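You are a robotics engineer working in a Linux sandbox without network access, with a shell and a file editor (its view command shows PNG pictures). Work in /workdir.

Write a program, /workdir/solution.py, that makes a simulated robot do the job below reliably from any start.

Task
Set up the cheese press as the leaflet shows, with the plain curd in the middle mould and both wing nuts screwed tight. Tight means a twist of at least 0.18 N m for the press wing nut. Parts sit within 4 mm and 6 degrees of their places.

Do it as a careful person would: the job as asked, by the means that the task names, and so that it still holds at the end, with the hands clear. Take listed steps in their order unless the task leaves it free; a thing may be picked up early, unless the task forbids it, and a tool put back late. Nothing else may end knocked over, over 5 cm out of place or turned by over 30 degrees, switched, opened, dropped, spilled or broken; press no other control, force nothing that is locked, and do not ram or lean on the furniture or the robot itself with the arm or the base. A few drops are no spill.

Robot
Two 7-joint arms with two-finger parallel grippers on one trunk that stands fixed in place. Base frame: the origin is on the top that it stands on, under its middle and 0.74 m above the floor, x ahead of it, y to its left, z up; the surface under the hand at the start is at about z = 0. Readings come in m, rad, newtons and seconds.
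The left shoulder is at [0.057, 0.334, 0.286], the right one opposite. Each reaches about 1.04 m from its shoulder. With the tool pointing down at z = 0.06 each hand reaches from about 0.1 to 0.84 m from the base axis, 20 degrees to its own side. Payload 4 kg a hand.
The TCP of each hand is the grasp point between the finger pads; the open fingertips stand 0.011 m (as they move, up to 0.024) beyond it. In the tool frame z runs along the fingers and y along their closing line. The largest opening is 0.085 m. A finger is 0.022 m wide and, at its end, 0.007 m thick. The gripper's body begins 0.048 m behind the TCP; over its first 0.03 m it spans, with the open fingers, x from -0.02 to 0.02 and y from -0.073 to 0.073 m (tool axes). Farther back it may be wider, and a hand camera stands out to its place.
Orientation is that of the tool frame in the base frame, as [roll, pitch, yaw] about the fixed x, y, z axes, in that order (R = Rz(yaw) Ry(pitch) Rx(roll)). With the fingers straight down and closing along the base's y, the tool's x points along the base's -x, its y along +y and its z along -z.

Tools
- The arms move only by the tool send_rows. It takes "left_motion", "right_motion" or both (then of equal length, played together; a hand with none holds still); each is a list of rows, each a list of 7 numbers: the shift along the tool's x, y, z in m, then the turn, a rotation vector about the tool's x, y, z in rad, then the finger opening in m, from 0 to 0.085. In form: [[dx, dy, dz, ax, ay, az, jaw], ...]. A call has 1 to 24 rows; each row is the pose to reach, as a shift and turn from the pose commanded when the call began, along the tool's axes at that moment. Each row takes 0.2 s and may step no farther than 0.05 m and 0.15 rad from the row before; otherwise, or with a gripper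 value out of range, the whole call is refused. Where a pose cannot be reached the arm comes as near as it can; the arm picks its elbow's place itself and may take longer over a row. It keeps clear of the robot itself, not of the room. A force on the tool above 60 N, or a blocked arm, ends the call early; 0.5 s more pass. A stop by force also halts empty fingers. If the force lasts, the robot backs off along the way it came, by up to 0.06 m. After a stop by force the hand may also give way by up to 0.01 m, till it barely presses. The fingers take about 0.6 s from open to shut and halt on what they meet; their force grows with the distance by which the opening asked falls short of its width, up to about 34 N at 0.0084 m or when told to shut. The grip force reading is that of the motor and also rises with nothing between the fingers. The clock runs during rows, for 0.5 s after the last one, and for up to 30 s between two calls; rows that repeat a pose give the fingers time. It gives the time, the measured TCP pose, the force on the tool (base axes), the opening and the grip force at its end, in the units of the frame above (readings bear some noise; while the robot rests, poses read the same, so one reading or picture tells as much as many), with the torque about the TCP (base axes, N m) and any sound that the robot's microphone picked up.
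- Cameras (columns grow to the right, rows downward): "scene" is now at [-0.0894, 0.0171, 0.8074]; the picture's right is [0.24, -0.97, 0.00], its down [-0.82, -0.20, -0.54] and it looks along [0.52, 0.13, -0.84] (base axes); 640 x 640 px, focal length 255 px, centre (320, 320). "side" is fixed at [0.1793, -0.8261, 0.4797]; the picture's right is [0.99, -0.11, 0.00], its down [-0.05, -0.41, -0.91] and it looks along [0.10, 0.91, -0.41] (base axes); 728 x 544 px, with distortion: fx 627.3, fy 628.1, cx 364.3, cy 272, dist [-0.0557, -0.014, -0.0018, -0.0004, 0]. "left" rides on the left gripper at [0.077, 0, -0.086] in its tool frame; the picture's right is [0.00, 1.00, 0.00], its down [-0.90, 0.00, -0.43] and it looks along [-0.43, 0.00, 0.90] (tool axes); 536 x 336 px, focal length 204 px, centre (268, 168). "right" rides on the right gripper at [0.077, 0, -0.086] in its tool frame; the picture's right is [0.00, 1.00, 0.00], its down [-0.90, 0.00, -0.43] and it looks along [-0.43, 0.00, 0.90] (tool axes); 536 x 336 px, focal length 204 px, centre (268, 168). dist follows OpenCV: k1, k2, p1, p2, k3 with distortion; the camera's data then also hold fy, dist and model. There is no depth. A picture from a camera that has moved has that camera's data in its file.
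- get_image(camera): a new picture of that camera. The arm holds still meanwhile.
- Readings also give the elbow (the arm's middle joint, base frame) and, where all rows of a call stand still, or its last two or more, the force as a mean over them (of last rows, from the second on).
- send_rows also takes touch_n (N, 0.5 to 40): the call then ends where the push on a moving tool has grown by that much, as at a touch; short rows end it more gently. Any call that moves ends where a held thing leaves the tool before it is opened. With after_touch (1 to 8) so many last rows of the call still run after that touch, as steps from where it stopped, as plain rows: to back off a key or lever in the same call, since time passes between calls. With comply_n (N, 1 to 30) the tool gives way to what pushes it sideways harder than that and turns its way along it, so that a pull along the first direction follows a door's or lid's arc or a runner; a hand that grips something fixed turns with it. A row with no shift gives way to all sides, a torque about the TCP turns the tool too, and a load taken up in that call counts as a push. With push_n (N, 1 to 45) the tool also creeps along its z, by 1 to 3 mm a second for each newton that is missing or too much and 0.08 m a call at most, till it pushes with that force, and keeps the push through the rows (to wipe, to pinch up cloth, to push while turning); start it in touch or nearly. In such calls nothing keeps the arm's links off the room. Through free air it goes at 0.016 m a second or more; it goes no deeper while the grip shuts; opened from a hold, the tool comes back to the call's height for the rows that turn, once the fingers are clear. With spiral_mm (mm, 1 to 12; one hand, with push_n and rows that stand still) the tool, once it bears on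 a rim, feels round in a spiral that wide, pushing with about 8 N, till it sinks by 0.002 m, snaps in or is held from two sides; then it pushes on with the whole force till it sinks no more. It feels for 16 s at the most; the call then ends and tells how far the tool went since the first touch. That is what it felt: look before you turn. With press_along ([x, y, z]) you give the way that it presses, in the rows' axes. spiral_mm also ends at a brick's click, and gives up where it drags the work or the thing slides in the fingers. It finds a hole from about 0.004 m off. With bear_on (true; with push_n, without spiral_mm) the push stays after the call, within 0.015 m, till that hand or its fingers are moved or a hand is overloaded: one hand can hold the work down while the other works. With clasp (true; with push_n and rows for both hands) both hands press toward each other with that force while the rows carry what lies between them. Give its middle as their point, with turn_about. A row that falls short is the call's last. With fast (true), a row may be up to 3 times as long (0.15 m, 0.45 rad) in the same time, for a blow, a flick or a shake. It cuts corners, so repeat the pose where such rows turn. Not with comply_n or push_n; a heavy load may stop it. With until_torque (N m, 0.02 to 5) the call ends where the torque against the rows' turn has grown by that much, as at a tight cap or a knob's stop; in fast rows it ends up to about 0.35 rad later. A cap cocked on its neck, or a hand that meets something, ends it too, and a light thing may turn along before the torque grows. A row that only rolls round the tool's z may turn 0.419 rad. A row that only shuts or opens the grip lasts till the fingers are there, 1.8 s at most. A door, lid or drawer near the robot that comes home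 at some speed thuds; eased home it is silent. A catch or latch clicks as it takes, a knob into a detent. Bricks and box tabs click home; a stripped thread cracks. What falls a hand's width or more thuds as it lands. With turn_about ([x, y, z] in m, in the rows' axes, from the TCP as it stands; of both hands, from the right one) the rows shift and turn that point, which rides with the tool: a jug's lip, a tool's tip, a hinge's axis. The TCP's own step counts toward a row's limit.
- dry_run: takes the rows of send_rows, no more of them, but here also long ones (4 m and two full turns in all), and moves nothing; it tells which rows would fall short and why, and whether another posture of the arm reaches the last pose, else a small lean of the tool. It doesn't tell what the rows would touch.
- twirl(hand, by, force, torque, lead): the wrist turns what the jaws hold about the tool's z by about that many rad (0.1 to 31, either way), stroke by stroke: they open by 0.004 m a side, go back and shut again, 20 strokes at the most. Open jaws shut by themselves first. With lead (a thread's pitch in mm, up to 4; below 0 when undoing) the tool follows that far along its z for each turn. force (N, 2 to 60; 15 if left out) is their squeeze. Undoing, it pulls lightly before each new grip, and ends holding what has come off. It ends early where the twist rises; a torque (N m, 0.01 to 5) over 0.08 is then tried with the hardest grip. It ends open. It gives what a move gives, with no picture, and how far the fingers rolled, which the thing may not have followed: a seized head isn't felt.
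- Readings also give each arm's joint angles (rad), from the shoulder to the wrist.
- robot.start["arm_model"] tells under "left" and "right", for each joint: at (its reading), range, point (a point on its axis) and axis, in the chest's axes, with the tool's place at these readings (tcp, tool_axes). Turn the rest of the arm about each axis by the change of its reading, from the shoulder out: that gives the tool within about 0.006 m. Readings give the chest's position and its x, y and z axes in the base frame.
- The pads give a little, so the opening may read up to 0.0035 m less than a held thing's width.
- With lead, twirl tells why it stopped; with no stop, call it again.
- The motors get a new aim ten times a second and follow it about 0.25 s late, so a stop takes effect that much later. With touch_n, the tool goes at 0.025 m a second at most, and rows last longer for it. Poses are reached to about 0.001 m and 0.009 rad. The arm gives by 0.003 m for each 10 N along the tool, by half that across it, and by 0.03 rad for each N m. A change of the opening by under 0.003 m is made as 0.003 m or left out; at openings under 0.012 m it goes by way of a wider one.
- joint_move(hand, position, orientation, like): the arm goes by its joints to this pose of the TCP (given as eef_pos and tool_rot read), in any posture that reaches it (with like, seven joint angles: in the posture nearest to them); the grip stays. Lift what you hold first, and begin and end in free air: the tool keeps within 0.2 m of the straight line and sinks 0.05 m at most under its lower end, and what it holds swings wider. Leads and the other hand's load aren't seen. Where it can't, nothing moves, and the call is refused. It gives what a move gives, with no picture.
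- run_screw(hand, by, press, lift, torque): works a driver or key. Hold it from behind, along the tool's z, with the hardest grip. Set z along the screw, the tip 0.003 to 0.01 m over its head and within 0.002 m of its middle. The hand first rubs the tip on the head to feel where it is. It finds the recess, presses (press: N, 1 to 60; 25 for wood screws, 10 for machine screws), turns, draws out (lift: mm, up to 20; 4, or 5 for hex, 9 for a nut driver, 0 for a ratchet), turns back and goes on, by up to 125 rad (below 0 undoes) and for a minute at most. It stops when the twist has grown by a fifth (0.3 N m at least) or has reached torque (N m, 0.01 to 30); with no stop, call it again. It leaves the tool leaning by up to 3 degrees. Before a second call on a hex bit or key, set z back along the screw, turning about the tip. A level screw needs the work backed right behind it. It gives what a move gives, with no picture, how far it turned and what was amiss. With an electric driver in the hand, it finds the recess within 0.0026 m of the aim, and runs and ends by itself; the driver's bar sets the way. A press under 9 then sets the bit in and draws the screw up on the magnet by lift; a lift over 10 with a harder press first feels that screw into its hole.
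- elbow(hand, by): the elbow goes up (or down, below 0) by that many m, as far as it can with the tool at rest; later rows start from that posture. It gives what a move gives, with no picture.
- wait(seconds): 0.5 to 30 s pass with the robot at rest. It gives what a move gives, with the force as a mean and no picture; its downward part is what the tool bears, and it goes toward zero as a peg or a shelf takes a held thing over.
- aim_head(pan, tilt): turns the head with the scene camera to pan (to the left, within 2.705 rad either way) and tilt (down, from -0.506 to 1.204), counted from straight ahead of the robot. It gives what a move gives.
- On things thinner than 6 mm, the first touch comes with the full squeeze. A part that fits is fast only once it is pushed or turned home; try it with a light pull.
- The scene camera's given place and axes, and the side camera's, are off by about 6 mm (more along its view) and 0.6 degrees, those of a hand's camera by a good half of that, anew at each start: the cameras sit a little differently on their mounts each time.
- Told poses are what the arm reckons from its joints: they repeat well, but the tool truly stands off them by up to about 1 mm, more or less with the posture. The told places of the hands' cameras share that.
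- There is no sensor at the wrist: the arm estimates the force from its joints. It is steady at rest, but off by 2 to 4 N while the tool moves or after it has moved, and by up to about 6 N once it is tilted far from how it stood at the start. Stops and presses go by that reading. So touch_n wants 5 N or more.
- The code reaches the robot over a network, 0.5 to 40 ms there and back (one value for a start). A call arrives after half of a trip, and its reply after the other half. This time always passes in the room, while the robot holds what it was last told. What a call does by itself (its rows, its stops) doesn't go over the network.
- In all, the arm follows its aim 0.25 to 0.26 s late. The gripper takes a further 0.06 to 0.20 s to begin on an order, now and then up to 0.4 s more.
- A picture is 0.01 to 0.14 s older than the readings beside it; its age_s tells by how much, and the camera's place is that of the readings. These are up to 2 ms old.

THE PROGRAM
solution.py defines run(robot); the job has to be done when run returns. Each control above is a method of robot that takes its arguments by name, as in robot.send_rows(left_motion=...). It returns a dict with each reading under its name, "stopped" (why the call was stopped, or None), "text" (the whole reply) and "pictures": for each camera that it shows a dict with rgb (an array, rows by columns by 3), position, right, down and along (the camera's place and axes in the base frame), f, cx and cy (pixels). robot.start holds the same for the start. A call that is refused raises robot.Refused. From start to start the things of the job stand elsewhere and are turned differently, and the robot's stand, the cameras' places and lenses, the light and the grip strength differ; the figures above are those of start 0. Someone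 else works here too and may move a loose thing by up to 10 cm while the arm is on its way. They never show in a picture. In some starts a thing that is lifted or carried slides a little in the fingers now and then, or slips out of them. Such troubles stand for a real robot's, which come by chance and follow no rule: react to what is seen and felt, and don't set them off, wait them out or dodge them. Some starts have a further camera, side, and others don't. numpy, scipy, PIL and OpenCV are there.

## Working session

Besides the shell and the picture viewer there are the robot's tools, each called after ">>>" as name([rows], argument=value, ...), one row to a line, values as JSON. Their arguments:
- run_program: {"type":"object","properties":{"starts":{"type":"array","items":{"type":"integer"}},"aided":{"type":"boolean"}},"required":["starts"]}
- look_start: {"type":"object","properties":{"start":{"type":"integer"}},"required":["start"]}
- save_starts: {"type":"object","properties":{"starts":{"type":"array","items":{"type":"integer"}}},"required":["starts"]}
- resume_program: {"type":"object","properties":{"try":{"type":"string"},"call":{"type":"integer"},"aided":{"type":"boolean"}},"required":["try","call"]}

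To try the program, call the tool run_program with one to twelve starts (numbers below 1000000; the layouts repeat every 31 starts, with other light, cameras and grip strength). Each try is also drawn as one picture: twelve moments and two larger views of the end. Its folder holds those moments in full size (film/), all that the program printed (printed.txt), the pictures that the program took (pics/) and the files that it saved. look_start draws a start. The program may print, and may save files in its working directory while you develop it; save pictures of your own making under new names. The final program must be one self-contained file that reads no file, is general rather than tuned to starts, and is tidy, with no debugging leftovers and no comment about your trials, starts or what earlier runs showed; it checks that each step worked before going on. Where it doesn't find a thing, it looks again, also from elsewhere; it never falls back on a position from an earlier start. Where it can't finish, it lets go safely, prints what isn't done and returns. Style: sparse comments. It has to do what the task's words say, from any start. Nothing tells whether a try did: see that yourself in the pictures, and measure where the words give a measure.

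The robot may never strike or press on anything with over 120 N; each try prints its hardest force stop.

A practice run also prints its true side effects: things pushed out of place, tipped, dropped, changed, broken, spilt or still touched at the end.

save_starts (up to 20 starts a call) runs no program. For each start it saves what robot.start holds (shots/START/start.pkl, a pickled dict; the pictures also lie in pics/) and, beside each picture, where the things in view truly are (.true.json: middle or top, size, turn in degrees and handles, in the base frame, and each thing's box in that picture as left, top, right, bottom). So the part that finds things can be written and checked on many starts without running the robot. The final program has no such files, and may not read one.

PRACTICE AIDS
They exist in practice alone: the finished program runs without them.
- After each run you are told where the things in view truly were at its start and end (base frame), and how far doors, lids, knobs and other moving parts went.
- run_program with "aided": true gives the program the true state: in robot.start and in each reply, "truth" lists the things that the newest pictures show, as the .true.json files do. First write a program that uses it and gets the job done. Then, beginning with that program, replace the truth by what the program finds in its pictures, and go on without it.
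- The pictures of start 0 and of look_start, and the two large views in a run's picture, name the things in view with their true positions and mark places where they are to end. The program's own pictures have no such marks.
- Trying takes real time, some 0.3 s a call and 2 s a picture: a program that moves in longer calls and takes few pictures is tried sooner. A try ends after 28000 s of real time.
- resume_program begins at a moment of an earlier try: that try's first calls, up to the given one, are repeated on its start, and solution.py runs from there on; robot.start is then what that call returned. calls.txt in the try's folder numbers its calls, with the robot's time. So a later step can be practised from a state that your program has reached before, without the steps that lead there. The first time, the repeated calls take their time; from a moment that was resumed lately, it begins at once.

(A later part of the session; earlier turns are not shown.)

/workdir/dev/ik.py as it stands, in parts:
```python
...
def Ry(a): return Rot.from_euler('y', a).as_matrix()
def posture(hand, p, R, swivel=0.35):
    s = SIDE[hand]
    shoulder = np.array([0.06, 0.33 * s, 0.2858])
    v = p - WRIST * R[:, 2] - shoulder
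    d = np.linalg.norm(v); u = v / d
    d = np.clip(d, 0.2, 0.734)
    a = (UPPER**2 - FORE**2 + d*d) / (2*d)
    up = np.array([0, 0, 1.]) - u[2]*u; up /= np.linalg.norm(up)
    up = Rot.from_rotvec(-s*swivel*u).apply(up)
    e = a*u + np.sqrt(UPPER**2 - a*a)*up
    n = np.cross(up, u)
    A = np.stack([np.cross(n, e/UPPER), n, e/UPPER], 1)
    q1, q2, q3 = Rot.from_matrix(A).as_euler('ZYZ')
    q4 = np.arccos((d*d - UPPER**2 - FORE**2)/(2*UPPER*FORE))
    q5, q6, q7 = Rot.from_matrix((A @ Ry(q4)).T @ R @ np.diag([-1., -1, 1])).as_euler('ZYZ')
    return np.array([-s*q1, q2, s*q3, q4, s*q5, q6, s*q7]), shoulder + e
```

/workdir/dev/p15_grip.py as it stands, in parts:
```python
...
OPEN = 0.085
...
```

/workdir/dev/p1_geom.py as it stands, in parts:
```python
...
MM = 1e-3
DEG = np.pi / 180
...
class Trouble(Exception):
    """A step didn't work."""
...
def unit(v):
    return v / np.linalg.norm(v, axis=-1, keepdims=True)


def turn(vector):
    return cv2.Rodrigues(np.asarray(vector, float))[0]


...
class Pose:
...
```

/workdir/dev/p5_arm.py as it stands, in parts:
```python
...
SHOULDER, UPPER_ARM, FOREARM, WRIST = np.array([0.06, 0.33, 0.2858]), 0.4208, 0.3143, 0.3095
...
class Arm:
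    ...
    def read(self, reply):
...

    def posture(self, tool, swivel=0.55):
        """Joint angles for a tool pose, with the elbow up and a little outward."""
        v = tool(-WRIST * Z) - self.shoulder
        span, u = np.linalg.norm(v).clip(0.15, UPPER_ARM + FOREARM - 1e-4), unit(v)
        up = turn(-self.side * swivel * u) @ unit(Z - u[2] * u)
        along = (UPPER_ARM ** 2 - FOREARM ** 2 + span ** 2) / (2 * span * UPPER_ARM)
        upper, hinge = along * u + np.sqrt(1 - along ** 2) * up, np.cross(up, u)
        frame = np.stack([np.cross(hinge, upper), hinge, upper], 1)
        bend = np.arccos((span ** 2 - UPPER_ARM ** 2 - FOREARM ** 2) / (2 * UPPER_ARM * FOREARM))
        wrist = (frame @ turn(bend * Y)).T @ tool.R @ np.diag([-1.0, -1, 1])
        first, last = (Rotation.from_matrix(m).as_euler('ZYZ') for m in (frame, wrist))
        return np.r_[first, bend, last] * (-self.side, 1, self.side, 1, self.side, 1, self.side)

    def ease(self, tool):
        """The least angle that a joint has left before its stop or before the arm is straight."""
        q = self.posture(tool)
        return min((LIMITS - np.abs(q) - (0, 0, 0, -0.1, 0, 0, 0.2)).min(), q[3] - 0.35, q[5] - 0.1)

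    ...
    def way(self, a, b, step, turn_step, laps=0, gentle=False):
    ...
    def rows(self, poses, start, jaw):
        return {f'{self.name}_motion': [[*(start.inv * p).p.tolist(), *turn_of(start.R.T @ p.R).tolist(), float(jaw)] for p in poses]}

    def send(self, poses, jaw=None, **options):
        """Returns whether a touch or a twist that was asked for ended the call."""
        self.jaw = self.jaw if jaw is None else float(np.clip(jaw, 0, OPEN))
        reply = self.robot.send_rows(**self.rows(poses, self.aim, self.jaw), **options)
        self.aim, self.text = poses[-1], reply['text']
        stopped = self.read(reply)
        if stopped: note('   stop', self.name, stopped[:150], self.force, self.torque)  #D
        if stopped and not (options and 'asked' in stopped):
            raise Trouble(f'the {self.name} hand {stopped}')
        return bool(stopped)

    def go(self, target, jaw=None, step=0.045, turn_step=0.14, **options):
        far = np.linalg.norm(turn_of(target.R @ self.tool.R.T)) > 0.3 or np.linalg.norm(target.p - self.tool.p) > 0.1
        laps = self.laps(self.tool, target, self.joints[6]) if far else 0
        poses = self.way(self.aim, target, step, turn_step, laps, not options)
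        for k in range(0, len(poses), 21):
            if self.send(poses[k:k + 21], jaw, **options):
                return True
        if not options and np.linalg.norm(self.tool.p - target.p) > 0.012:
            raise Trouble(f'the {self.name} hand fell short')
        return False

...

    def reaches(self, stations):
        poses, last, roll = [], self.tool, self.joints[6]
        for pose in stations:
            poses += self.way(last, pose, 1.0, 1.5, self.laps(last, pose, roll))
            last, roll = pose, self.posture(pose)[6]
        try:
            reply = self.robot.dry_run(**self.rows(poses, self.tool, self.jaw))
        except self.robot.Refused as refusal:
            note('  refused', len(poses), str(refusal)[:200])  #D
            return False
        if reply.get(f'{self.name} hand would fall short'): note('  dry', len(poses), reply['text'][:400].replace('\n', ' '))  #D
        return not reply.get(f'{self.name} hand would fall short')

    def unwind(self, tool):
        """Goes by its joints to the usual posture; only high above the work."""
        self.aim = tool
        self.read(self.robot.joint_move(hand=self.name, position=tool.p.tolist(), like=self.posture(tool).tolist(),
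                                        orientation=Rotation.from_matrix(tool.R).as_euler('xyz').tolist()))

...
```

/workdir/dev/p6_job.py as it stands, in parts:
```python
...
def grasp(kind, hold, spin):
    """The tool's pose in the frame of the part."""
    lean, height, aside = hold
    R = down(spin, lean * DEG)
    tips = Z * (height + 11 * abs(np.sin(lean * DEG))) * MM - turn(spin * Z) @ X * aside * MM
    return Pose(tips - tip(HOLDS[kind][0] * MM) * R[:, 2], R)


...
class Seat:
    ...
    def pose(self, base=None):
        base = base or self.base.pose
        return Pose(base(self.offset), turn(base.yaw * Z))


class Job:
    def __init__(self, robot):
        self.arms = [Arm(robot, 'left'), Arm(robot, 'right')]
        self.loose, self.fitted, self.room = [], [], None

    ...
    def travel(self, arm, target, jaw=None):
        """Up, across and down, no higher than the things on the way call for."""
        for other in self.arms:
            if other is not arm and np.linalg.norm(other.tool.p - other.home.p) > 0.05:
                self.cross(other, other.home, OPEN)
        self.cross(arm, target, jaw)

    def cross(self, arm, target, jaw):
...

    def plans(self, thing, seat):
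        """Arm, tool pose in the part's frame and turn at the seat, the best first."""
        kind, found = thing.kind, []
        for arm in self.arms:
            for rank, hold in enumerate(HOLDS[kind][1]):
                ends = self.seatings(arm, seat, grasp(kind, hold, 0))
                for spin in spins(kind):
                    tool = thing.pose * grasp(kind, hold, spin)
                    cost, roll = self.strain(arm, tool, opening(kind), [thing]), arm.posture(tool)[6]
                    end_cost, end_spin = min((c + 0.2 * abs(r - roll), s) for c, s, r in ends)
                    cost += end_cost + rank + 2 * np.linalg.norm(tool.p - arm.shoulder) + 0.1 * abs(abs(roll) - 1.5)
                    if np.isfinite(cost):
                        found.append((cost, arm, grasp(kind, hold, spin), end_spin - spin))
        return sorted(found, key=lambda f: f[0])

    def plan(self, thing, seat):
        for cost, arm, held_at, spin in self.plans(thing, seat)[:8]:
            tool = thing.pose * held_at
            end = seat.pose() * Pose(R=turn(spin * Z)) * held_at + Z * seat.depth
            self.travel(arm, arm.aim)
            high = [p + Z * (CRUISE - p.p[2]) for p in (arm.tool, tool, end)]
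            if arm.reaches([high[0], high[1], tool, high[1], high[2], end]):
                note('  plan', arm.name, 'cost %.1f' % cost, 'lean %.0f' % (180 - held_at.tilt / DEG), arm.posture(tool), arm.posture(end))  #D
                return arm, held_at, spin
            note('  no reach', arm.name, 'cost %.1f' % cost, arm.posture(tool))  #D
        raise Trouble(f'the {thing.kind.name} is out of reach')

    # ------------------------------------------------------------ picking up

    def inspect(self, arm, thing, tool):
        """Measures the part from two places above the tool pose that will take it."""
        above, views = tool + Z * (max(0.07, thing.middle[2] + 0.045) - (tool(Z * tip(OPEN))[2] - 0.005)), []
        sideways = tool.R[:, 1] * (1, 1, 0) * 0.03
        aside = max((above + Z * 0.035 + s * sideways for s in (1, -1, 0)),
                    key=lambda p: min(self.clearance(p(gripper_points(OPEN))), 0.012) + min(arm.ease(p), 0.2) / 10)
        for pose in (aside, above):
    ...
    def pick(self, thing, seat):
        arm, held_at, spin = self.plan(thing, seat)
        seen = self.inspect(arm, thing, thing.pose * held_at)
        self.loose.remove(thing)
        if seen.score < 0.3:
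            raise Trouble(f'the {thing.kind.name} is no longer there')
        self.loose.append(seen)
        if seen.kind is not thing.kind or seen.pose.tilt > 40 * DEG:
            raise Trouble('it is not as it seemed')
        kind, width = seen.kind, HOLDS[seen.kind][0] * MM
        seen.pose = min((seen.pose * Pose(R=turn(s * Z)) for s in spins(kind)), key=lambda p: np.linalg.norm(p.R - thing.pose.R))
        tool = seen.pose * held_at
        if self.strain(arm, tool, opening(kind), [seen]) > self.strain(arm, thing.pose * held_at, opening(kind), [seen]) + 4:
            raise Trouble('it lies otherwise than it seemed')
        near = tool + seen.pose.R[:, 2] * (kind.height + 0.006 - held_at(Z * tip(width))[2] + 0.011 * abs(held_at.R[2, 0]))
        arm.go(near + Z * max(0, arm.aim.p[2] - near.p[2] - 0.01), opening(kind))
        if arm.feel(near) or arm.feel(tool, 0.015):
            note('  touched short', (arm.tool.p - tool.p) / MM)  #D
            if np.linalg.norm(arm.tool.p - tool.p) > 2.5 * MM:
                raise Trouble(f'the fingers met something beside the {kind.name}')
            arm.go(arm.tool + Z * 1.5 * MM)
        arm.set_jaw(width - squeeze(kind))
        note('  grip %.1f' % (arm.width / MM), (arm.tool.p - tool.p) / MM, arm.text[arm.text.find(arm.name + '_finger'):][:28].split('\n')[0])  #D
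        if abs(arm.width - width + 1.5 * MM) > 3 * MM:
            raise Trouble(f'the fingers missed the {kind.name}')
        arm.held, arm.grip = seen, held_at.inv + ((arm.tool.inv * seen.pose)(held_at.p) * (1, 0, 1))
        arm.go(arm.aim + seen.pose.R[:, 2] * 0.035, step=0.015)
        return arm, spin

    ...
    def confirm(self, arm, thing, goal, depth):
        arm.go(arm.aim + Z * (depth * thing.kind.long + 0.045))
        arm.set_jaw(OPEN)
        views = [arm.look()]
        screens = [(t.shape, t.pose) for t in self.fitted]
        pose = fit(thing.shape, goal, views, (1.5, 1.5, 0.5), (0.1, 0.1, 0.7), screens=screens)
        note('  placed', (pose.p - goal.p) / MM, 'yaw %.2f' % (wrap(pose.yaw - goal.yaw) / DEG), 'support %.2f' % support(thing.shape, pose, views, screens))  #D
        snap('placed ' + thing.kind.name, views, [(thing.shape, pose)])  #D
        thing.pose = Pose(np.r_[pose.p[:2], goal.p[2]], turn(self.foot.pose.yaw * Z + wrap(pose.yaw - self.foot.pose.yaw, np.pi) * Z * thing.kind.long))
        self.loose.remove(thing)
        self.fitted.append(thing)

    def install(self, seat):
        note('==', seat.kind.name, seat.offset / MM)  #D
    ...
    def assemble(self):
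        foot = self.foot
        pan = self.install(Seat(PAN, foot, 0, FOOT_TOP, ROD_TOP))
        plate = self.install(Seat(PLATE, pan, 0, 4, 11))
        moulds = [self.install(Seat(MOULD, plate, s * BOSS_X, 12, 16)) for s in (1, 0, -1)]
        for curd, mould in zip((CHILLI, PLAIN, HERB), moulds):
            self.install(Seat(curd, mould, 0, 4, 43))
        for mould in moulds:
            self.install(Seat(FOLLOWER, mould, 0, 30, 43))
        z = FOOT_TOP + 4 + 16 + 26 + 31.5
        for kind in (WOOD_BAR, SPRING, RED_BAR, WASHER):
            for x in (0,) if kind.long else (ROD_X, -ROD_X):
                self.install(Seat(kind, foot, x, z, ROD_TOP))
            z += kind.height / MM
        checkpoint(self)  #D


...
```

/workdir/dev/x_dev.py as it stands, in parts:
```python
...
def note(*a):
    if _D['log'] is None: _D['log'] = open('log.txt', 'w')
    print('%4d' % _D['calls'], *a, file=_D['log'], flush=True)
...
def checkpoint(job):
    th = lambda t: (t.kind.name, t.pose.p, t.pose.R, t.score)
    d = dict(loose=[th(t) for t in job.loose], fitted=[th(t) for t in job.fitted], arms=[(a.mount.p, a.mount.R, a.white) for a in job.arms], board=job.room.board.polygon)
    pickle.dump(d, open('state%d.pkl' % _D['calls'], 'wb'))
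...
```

```bash
cd /workdir; python - <<'EOF'
s=open('dev/p5_arm.py').read()
s=s.replace("swivel=0.55","swivel=0.3")
i=s.index("    def reaches("); j=s.index("    def unwind(")
s=s[:i]+'''    def reaches(self, target):
        reply = self.robot.dry_run(**self.rows(self.way(self.aim, target, 0.02, 0.2)[:24], self.aim, self.jaw))
        if reply.get(f'{self.name} hand would fall short'): note('  dry', reply['text'][:200])  #D
        return not reply.get(f'{self.name} hand would fall short')

    @property
    def wound_up(self):
        wrist = unit(self.tool(-WRIST * Z) - self.shoulder)
        outward = self.side * unit(np.cross(Z, wrist)) @ (self.elbow - self.shoulder)
        return self.joints[1] < 0 or self.joints[5] < 0 or outward < -0.08 or abs(self.joints[0]) > 2.2

'''+s[j:]
s=s.replace("""        if not options and np.linalg.norm(self.tool.p - target.p) > 0.012:
""","""        if not options and (np.linalg.norm(self.tool.p - target.p) > 0.012 or np.linalg.norm(self.tool.R - target.R) > 0.08):
""")
s=s.replace("(0, 0, 0, -0.1, 0, 0, 0.2)","(0, 0, 0, -0.1, 0, 0, 0.4)")
open('dev/p5_arm.py','w').write(s)
s=open('dev/p6_job.py').read()
i=s.index("    def plan(self"); j=s.index("    # ------------------------------------------------------------ picking up")
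s=s[:i]+s[j:]
s=s.replace("    def plans(self, thing, seat):","    def plan(self, thing, seat):").replace("and turn at the seat, the best first.","and turn at the seat.")
s=s.replace("""                    if np.isfinite(cost):
                        found.append((cost, arm, grasp(kind, hold, spin), end_spin - spin))
        return sorted(found, key=lambda f: f[0])
""","""                    cost += sum(12 * np.exp(-np.sum((tool.R - p.R) ** 2) - np.sum((tool.p - p.p) ** 2) / 0.002) for a, p in self.failed if a is arm)
                    found.append((cost, arm, grasp(kind, hold, spin), end_spin - spin))
        cost, arm, held_at, spin = min(found, key=lambda f: f[0])
        if not np.isfinite(cost):
            raise Trouble(f'the {kind.name} is out of reach')
        note('  plan', arm.name, 'cost %.1f' % cost, 'lean %.0f' % (180 - held_at.tilt / DEG), arm.posture(thing.pose * held_at)[[1, 3, 5, 6]], arm.posture(seat.pose() * Pose(R=turn(spin * Z)) * held_at)[[1, 3, 5, 6]])  #D
        return arm, held_at, spin
""")
s=s.replace("self.loose, self.fitted, self.room = [], [], None","self.loose, self.fitted, self.failed, self.room = [], [], [], None")
s=s.replace("""                self.cross(other, other.home, OPEN)
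        self.cross(arm, target, jaw)
""","""                self.park(other)
        self.cross(arm, target, jaw)

    def park(self, arm):
        self.cross(arm, arm.home, OPEN)
        if arm.wound_up:
            arm.unwind(arm.home)
""")
s=s.replace("""        seen = self.inspect(arm, thing, thing.pose * held_at)
""","""        if arm.wound_up:
            self.park(arm)
        self.failed.append((arm, thing.pose * held_at))
        seen = self.inspect(arm, thing, thing.pose * held_at)
""")
s=s.replace("""            raise Trouble('it lies otherwise than it seemed')
""","""            raise Trouble('it lies otherwise than it seemed')
        if not arm.reaches(tool):
            raise Trouble(f'the {kind.name} is out of reach this way')
""")
s=s.replace("""        arm.held, arm.grip = seen,""","""        self.failed.pop()
        arm.held, arm.grip = seen,""")
s=s.replace("""        self.fitted.append(thing)
""","""        self.fitted.append(thing)
        checkpoint(self)  #D
""").replace("""            z += kind.height / MM
        checkpoint(self)  #D
""","""            z += kind.height / MM
""")
open('dev/p6_job.py','w').write(s)
s=open('dev/p5_arm.py').read()
s=s.replace("note('   stop', self.name, stopped[:150], self.force, self.torque)","note('   stop', 'touch' if 'as much as was asked' in stopped else stopped[:150], self.force, self.torque)")
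open('dev/p5_arm.py','w').write(s)
EOF
./mk dev/x_dev.py; cat > lg <<'EOF'
#!/bin/bash
# lg start [from-pattern] [lines] [width]
f=$(ls -d /workdir/runs/*_start$1 | tail -1)/log.txt
sed -n "/${2:-== }/,\$p" $f | head -${3:-200} | cut -c1-${4:-170}
EOF
chmod +x lg
```

```text
1227 solution.py
```

>>> run_program(starts=[3])

```text
start 3: the program ran to its end; ended at 598 s after 501 calls; force stops 0; side effects: none; picture: runs/015_start3/film.png
truly, at the start (base frame, m): cheese press foot middle [0.38, 0.0, 0.088], turned -90.0 degrees; whey pan middle [0.495, 0.275, 0.014], turned -90.0 degrees; draining plate middle [0.405, 0.29, 0.016], turned -90.0 degrees; cheese mould middle [0.495, -0.21, 0.03], turned -90.0 degrees; chilli curd middle [0.404, -0.272, 0.021], turned 119.0 degrees; cheese follower middle [0.335, -0.21, 0.024], turned -90.0 degrees; cheese mould middle [0.495, -0.295, 0.03], turned -90.0 degrees; plain curd middle [0.423, -0.367, 0.021], turned -36.0 degrees; cheese follower middle [0.335, -0.295, 0.024], turned -90.0 degrees; cheese mould middle [0.495, -0.38, 0.03], turned -90.0 degrees; herb curd middle [0.415, -0.21, 0.021], turned -90.0 degrees; cheese follower middle [0.345, -0.375, 0.024], turned 175.0 degrees; wooden press bar middle [0.312, 0.27, 0.025], turned -90.0 degrees; red press bar middle [0.252, 0.27, 0.022], turned -90.0 degrees; press spring middle [0.151, -0.09, 0.012], turned -65.0 degrees; brass press washer middle [0.255, -0.196, 0.017], turned -90.0 degrees
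truly, at the end (base frame, m): cheese press foot middle [0.38, 0.0, 0.088], turned -90.0 degrees; whey pan middle [0.381, 0.001, 0.038], turned -90.0 degrees; draining plate middle [0.381, 0.001, 0.044], turned -90.0 degrees; cheese mould middle [0.381, 0.066, 0.07], turned -15.0 degrees; chilli curd middle [0.468, -0.327, 0.021], turned 120.0 degrees; cheese follower middle [0.381, 0.066, 0.068], turned -60.0 degrees; cheese mould middle [0.381, 0.001, 0.07], turned -45.0 degrees; plain curd middle [0.383, 0.0, 0.065], turned -16.0 degrees; cheese follower middle [0.382, 0.001, 0.094], turned -49.0 degrees; cheese mould middle [0.381, -0.066, 0.07], turned -74.0 degrees; herb curd middle [0.382, -0.067, 0.065], turned -86.0 degrees; cheese follower middle [0.345, -0.375, 0.024], turned 175.0 degrees; wooden press bar middle [0.312, 0.27, 0.025], turned -90.0 degrees; red press bar middle [0.252, 0.27, 0.022], turned -90.0 degrees; press spring middle [0.151, -0.09, 0.012], turned -65.0 degrees; brass press washer middle [0.255, -0.196, 0.017], turned -90.0 degrees
Not finished: the follower is not in place
```

```bash
cd /workdir; ./lg 3 "== mould" | grep -v settle
```

```text
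 158 == mould [66.  0. 12.]
 158   plan right cost 1.3 lean 15 [ 0.7   1.95  0.7  -2.06] [ 0.65  1.87  0.59 -1.13]
 168   seen mould 0.76 moved [ 0.57 -0.16 -1.68] z 7.8 tilt 0.2
 173   grip 50.4 [0.29 0.22 0.9 ] right_finger_force: 18.8
 186   in hand 0.79 0.78 [ 0.68 -0.27 -0.37 -0.21  0.1  -0.08] [ 0.51 -0.26 -0.23 -0.2   0.29 -0.08] w 50.4
 186   seat [0.43 0.85 0.43] -0.00 support [0.71 0.68 0.77]
 190   enter False [ 0.17 -0.02  1.33] depth 4.0 release 0.0 [-1.9 -2.2  1.8] [ 0.2  -0.14 -0.07]
 194    stop touch [-2.3  0.9  1.9] [-0.07 -0.07 -0.11]
 194   down [0.17 0.18 1.43] [-2.3  0.9  1.9] [-0.07 -0.07 -0.11]
 199   placed [-0.21  0.21  0.34] yaw 0.00 support 0.87
 199 == mould [ 0.  0. 12.]
 199   plan right cost 1.0 lean 15 [0.73 1.88 0.61 1.6 ] [0.7  1.75 0.78 1.64]
 208   seen mould 0.82 moved [ 0.65 -1.38 -1.24] z 7.6 tilt 0.3
 213   grip 52.0 [-0.02 -0.2  -0.17] right_finger_force: 18.3
 227   in hand 0.79 0.79 [ 0.11 -0.16  0.07 -0.13  0.24 -0.05] [ 0.11 -0.16  0.08 -0.12  0.24 -0.05] w 52.0
 227   seat [ 0.69 -0.42  0.46] 0.00 support [0.7  0.7  0.74]
 233   enter False [-0.21 -0.67  0.7 ] depth 4.0 release 0.0 [-0.3 -1.3  2.6] [ 0.3  -0.07 -0.06]
 237    stop touch [-0.9 -2.   1.2] [ 0.22 -0.26 -0.12]
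 237   down [-0.11  0.33  1.  ] [-0.9 -2.   1.2] [ 0.22 -0.26 -0.12]
 242   placed [0.2  0.52 0.59] yaw -0.00 support 0.89
 242 == mould [-66.   0.  12.]
 242   plan right cost 2.1 lean 0 [0.71 1.87 0.67 1.5 ] [0.6  1.92 0.73 0.99]
 251   seen mould 0.84 moved [ 0.2  -1.07  0.92] z 7.7 tilt 0.3
 256   grip 50.4 [ 0.47 -0.17 -0.31] right_finger_force: 19.0
 269   in hand 0.72 0.71 [-0.24 -0.23  0.42 -0.28  0.2  -0.  ] [-0.29 -0.22  0.47 -0.28  0.23 -0.  ] w 50.4
 269   seat [0.17 0.88 1.19] -0.00 support [0.67 0.67 0.77]
 271   enter False [-0.03  0.03 -0.12] depth 4.0 release 0.0 [-1.2 -1.8  1.3] [ 0.21 -0.03  0.03]
 275    stop touch [-1.1 -1.4  0.4] [ 0.06 -0.01 -0.03]
 275   down [-0.03  0.03 -0.22] [-1.1 -1.4  0.4] [ 0.06 -0.01 -0.03]
 280   placed [-0.01  0.01 -0.01] yaw -0.00 support 0.87
 280 == chilli curd [0. 0. 4.]
 280   plan right cost 1.0 lean 0 [0.62 2.17 0.5  1.28] [0.75 1.58 0.89 1.15]
 289   seen chilli curd 0.31 moved [ 1.1  -1.35 -3.2 ] z 5.2 tilt 0.1
 294   grip 38.4 [0.39 0.16 0.45] right_finger_force: 0.0
 307   in hand 0.11 0.41 [ 0.54 -0.02  0.08 -0.   -0.38 -0.  ] [13.08 -0.09  9.24  0.04  8.08 -0.  ] w 38.4
 307   seat [ 0.35 -0.73  0.78] -0.00 support [0.88 0.88 0.85]
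 313   enter False [ 0.36 -0.38 32.03] depth 39.0 release 17.5 [-1.  -1.6 -0.9] [ 0.16 -0.1  -0.04]
 317   down [ 0.26  0.32 17.63] [-0.8 -1.7  0.8] [ 0.26 -0.05  0.08]
 322   placed [-0.55 -0.29 -0.04] yaw 0.00 support 0.48
 322 == plain curd [0. 0. 4.]
 322   plan right cost 1.0 lean 0 [0.64 2.12 0.52 1.32] [0.68 1.76 0.8  1.19]
 331   seen plain curd 0.90 moved [ 0.35 -1.35  0.34] z 6.2 tilt 0.1
 336    stop stopped in row 1 (right hand): the held thing left the tool; the commanded pose is now the measured one [-2.2 -1.1  0.4] [ 0.15 -0.25 -0.04]
 336   TROUBLE the right hand stopped in row 1 (right hand): the held thing left the tool; the commanded pose is now the measured one
 336   plan right cost 1.0 lean 0 [ 0.64  2.12  0.53 -1.81] [ 0.68  1.76  0.8  -1.95]
 345   seen plain curd 0.89 moved [-1.62 -3.18 -1.19] z 6.3 tilt 0.2
 350   grip 38.8 [-0.28 -0.06  0.14] right_finger_force: 2.6
 363   in hand 0.60 0.71 [-2.34  0.17  2.56 -0.16  0.15 -0.  ] [  8.86  -0.01  -2.07   0.02 -23.39   0.  ] w 38.8
 363   seat [-0.4   1.17  0.95] 0.00 support [0.85 0.87 0.74]
 366   enter False [-0.54  0.32 35.53] depth 39.0 release 35.5 [-2.4 -2.1 -0.5] [ 0.28 -0.34  0.15]
 370   down [-0.44  0.32 35.63] [-2.4 -2.1 -0.4] [ 0.3  -0.33  0.16]
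 375   placed [ 1.57 -1.56 -0.2 ] yaw 0.00 support 0.76
 375 == herb curd [0. 0. 4.]
 375   plan right cost 1.0 lean 0 [ 0.65  2.09  0.55 -1.69] [ 0.61  1.92  0.73 -1.9 ]
 383   seen herb curd 0.83 moved [ 0.7   0.39 -3.21] z 5.4 tilt 0.1
 388   grip 38.8 [ 0.39 -0.15  0.55] right_finger_force: 1.7
 401   in hand 0.59 0.68 [-1.21  0.17  1.6  -0.08 -1.81 -0.  ] [ 10.16   0.07  -3.61  -0.01 -23.48  -0.  ] w 38.8
 401   seat [0.14 0.91 0.27] -0.00 support [0.79 0.88 0.73]
 404   enter False [-0.52 -0.08 37.73] depth 39.0 release 38.0 [-2.  -1.7 -0.9] [ 0.16 -0.04  0.21]
 408   down [-0.42 -0.08 37.93] [-1.9 -1.6 -0.9] [ 0.16 -0.04  0.21]
 413   placed [ 1.45 -2.7  -0.04] yaw -0.00 support 0.70
 413 == follower [ 0.  0. 30.]
 413   plan right cost 1.0 lean 15 [0.6  2.26 0.43 1.78] [0.76 1.48 1.02 1.78]
 423   seen follower 0.85 moved [ 0.05 -1.12 -2.14] z 7.4 tilt 0.1
 428   grip 20.0 [-0.08  0.14  0.32] right_finger_force: 26.2
 441   in hand 0.74 0.74 [ 0.08  0.02 -0.5   0.03  0.47  0.01] [ 0.24  0.02 -0.76  0.03  0.55  0.01] w 20.0
 441   seat [ 0.28 -0.89  0.85] 0.00 support [0.88 0.88 0.82]
 443   enter False [0.25 0.09 5.98] depth 13.0 release 0.0 [-1.2  1.2 -0.9] [-0.29 -0.05 -0.02]
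 447   down [-0.35 -0.01 -3.12] [-1.4 -0.2 -1.2] [ 0.02 -0.17 -0.08]
 452   placed [ 0.58 -0.8   0.77] yaw -0.00 support 0.62
 452 == follower [ 0.  0. 30.]
 452   plan right cost 1.1 lean 15 [0.6  2.26 0.49 1.99] [0.72 1.57 1.05 2.09]
 460   seen follower 0.84 moved [ 0.37 -1.01 -2.09] z 7.3 tilt 0.2
 465   grip 20.0 [ 0.06 -0.17  0.03] right_finger_force: 32.5
 478   in hand 0.74 0.74 [-0.29 -0.02 -0.29  0.07  0.09  0.02] [-0.17 -0.02 -0.5   0.07  0.1   0.02] w 20.0
 478   seat [-0.44  0.52  0.53] -0.00 support [0.88 0.88 0.82]
 483   enter False [-0.04  0.17  5.77] depth 13.0 release 0.0 [ 0.2 -1.5  0.3] [ 0.23  0.01 -0.05]
 487   down [ 0.26  0.07 -2.03] [ 0.4 -0.2  3.7] [-0.06  0.02  0.03]
 492   placed [-0.27  0.35  0.15] yaw 0.00 support 0.78
 492 == follower [ 0.  0. 30.]
 492   plan right cost 1.5 lean 15 [0.6  2.29 0.42 1.81] [0.56 1.91 0.72 1.49]
 501   seen follower 0.74 moved [  0.12  -2.32 -19.58] z 19.6 tilt 174.4
 501   TROUBLE it is not as it seemed
 501   TROUBLE the follower is out of reach
 501   TROUBLE the follower is out of reach
 501 end t 597.7
```

```bash
cd /workdir && ls && ls dev && wc -l dev/*.py && cat dev/p1_geom.py dev/p15_grip.py
```

```text
__pycache__
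dev
lg
mk
pics
py
runs
shots
solution.py
start0
summ.py
ba.py
cal.py
cal8.py
col.py
det.py
fing.py
ik.py
kin.py
lib.py
lib0.py
meas.py
p15_grip.py
p1_geom.py
p2_vision.py
p3_parts.py
p4_find.py
p5_arm.py
p6_job.py
show.py
v.py
x_dev.py
x_elbow.py
x_fric.py
x_survey.py
   68 dev/ba.py
   19 dev/cal.py
   11 dev/cal8.py
   28 dev/col.py
   24 dev/det.py
   16 dev/fing.py
   20 dev/ik.py
   18 dev/kin.py
   52 dev/lib.py
   46 dev/lib0.py
   75 dev/meas.py
   39 dev/p15_grip.py
  187 dev/p1_geom.py
  160 dev/p2_vision.py
   74 dev/p3_parts.py
  206 dev/p4_find.py
  140 dev/p5_arm.py
  381 dev/p6_job.py
   12 dev/show.py
   24 dev/v.py
   40 dev/x_dev.py
   21 dev/x_elbow.py
   33 dev/x_fric.py
   24 dev/x_survey.py
 1718 total
"""Assembles the cheese press: pan, plate, moulds, curds, followers, bars, springs, washers and wing nuts."""
import copy
import functools
import itertools

import cv2
import numpy as np
from scipy.spatial.transform import Rotation

MM = 1e-3
DEG = np.pi / 180
X, Y, Z = np.eye(3)


class Trouble(Exception):
    """A step didn't work."""


# ---------------------------------------------------------------- poses

def unit(v):
    return v / np.linalg.norm(v, axis=-1, keepdims=True)


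def turn(vector):
    return cv2.Rodrigues(np.asarray(vector, float))[0]


def turn_of(R):
    return Rotation.from_matrix(R).as_rotvec()


def turn_onto(a, b):
    axis = np.cross(a, b)
    size = np.linalg.norm(axis)
    return turn(axis / size * np.arctan2(size, a @ b)) if size > 1e-9 else turn(X * np.pi * (a @ b < 0))


def wrap(angle, period=2 * np.pi):
    return (angle + period / 2) % period - period / 2


class Pose:
    def __init__(self, p=(0, 0, 0), R=np.eye(3)):
        self.p, self.R = np.array(p, float), np.array(R, float)

    def __call__(self, points):
        return np.asarray(points) @ self.R.T + self.p

    def __mul__(self, other):
        return Pose(self(other.p), self.R @ other.R)

    def __add__(self, shift):
        return Pose(self.p + shift, self.R)

    @property
    def inv(self):
        return Pose(-self.p @ self.R, self.R.T)

    @property
    def yaw(self):
        return np.arctan2(self.R[1, 0], self.R[0, 0])

    @property
    def tilt(self):
        return np.arccos(np.clip(self.R[2, 2], -1, 1))

    def turned(self, vector, about=None):
        about = self.p if about is None else about
        R = turn(vector)
        return Pose(about + R @ (self.p - about), R @ self.R)


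# ---------------------------------------------------------------- shapes (given in mm)

def segment(a, b, gap):
    n = max(2, int(np.linalg.norm(b - a) / gap))
    return a + (b - a) * ((np.arange(n) + 0.5) / n)[:, None], np.tile(unit(b - a), (n, 1))


class Cylinder:
    """Upright cylinder; weights are those of its lower rim, its sides and its upper rim."""

    def __init__(self, r, z0, z1, x=0, y=0, weights=(1, 1, 1)):
        self.r, self.z0, self.z1, self.axis = r * MM, z0 * MM, z1 * MM, np.array([x, y, 0]) * MM
        self.weights = weights
        self.spokes = self.ring(24)
        self.normals = np.vstack([self.spokes, -Z, Z])
        self.offsets = np.r_[self.spokes @ self.axis + self.r * np.cos(np.pi / 24), -self.z0, self.z1]
        self.corners = np.vstack([self.axis + self.r * self.ring(12) + z * Z for z in (self.z0, self.z1)])

    @staticmethod
    def ring(n):
        a = np.arange(n) * 2 * np.pi / n
        return np.stack([np.cos(a), np.sin(a), 0 * a], 1)

    def edges(self, gap):
        ring = self.ring(max(20, int(2 * np.pi * self.r / gap)))
        return [(self.axis + self.r * ring + z * Z, np.cross(Z, ring), w)
                for z, w in ((self.z0, self.weights[0]), (self.z1, self.weights[2])) if w]

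    def outline(self, eye, gap):
        d = (eye - self.axis)[:2]
        if not self.weights[1] or np.linalg.norm(d) < 1.5 * self.r:
            return []
        angles = np.arctan2(d[1], d[0]) + np.array([1, -1]) * np.arccos(self.r / np.linalg.norm(d))
        feet = [self.axis + self.r * np.array([np.cos(a), np.sin(a), 0]) for a in angles]
        return [(*segment(f + self.z0 * Z, f + self.z1 * Z, gap), self.weights[1]) for f in feet]


class Prism:
    """Convex polygon swept along a vector; weights are those of the first face, the sides and the last face."""

    def __init__(self, polygon, sweep, weights=(1, 1, 1)):
        self.polygon, self.sweep, self.weights = np.array(polygon, float) * MM, np.array(sweep, float) * MM, weights
        self.corners = np.vstack([self.polygon, self.polygon + self.sweep])
        sides = unit(np.cross(np.roll(self.polygon, -1, 0) - self.polygon, self.sweep))
        sides *= np.sign(np.sum(sides * (self.polygon - self.polygon.mean(0)), 1))[:, None]
        self.normals = np.vstack([sides, unit(self.sweep), -unit(self.sweep)])
        self.offsets = (self.corners @ self.normals.T).max(0)

    def edges(self, gap):
        lines = []
        for a, b in zip(self.polygon, np.roll(self.polygon, -1, 0)):
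            lines += zip((a, a, a + self.sweep), (b, a + self.sweep, b + self.sweep), self.weights)
        return [(*segment(a, b, gap), w) for a, b, w in lines if w]

    def outline(self, eye, gap):
        return []


def box(x0, x1, y0, y1, z0, z1, weights=(1, 1, 1)):
    return Prism([(x0, y0, z0), (x1, y0, z0), (x1, y1, z0), (x0, y1, z0)], (0, 0, z1 - z0), weights)


def slab(length, width, z0, z1, weights=(1, 1, 1)):
    return box(-length / 2, length / 2, -width / 2, width / 2, z0, z1, weights)


def depth_in(body, points):
    return (body.offsets - points @ body.normals.T).min(-1)


def crossing(body, points, rays, grow):
    """Where rays from the points enter and leave a convex body."""
    room = body.offsets + grow - points @ body.normals.T
    rate = rays @ body.normals.T
    t = room / np.where(np.abs(rate) < 1e-9, 1e-9, rate)
    return np.where(rate <= -1e-9, t, 0).max(1).clip(0), np.where(rate > -1e-9, t, 1).min(1)


class Shape:
    """Convex solids less convex hollows, with sample points on their edges."""

    def __init__(self, solids, hollows=(), gap=2.0):
        self.solids, self.hollows, self.gap = solids, list(hollows), gap * MM
        self.corners = np.vstack([s.corners for s in solids])
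        self.middle = (self.corners.min(0) + self.corners.max(0)) / 2
        self.size = np.ptp(self.corners, axis=0)
        self.fixed = [e for body in solids + self.hollows for e in body.edges(self.gap)]
        core = self.middle + self.size * np.random.default_rng(0).uniform(-0.5, 0.5, (4000, 3))
        self.core = core[self.holds(core)][:200]

    def hides(self, points, eye):
        rays, hidden = eye - points, np.zeros(len(points), bool)
        gaps = [crossing(h, points, rays, 0.25 * MM) for h in self.hollows]
        for solid in self.solids:
            a, b = crossing(solid, points, rays, -0.15 * MM)
            hit = b > a
            for c, d in gaps:
                hit &= (a < c) | (b > d)
            hidden |= hit
        return hidden

    def edges(self, eye):
        """Points, tangents and weights of the edges that an eye in the shape's frame sees."""
        parts = self.fixed + [e for s in self.solids for e in s.outline(eye, self.gap)]
        points, tangents = (np.vstack([part[i] for part in parts]) for i in (0, 1))
        weights = np.concatenate([np.full(len(p), w, float) for p, _, w in parts])
        seen = ~self.hides(points, eye)
        return points[seen], tangents[seen], weights[seen]

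    def holds(self, points, margin=0.0):
        inside = np.any([depth_in(s, points) > -margin for s in self.solids], 0)
        for hollow in self.hollows:
            inside &= depth_in(hollow, points) < margin
        return inside


# ---------------------------------------------------------------- the gripper (tool frame)

OPEN = 0.085
CAMERA = Pose((0.0767, 0, -0.086), turn(-0.44481 * Y) @ turn(90 * DEG * Z))


def tip(jaw):
    """How far the fingertips stand beyond the TCP."""
    return np.sqrt(0.055 ** 2 - (jaw / 2 - 0.0062) ** 2) - 0.0305


def pad(jaw, side, grow=0.0):
    y, z = jaw / 2 / MM, tip(jaw) / MM
    return box(-11 - grow, 11 + grow, side * (y + 0.3 - grow), side * (y + 6.7 + grow), z - 37.5, z + grow)


def linkage(jaw):
    y, z = jaw / 2 / MM, tip(jaw) / MM
    bodies = [box(-19, 19, -22, 22, -70, -50)]
    for s in (1, -1):
        bodies += [Prism([(-8, s * a, b) for a, b in ((y + 6, z - 3), (y + 14, z - 15), (y + 18, z - 40), (y + 6, z - 40))], (16, 0, 0)),
                   Prism([(-20, s * a, b) for a, b in ((y + 1, z - 39), (y + 31, z - 39), (y / 3 + 59, -78), (6, -78))], (40, 0, 0))]
    return bodies


def gripper_outline(jaw):
    return [b.corners for b in linkage(jaw) + [pad(jaw, 1, 1), pad(jaw, -1, 1), box(-40, 40, -60, 60, -80, -70)]]


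@functools.lru_cache(maxsize=40)
def gripper_points(jaw):
    """Points all over the hand and wrist, for keeping them clear of things."""
    bodies = linkage(jaw) + [pad(jaw, 1, 0.3), pad(jaw, -1, 0.3), box(62, 92, -14, 14, -104, -73), box(30, 75, -12, 12, -125, -88),
                             box(30, 72, -46, 46, -165, -128)]
    points = [part[0] for body in bodies for part in body.edges(5 * MM)] + [body.corners for body in bodies]
    rings = [Cylinder.ring(28) * (0.04 if z > -0.09 else 0.05) + z * Z for z in np.arange(-0.075, -0.36, -0.012)]
    return np.vstack(points + rings)
```

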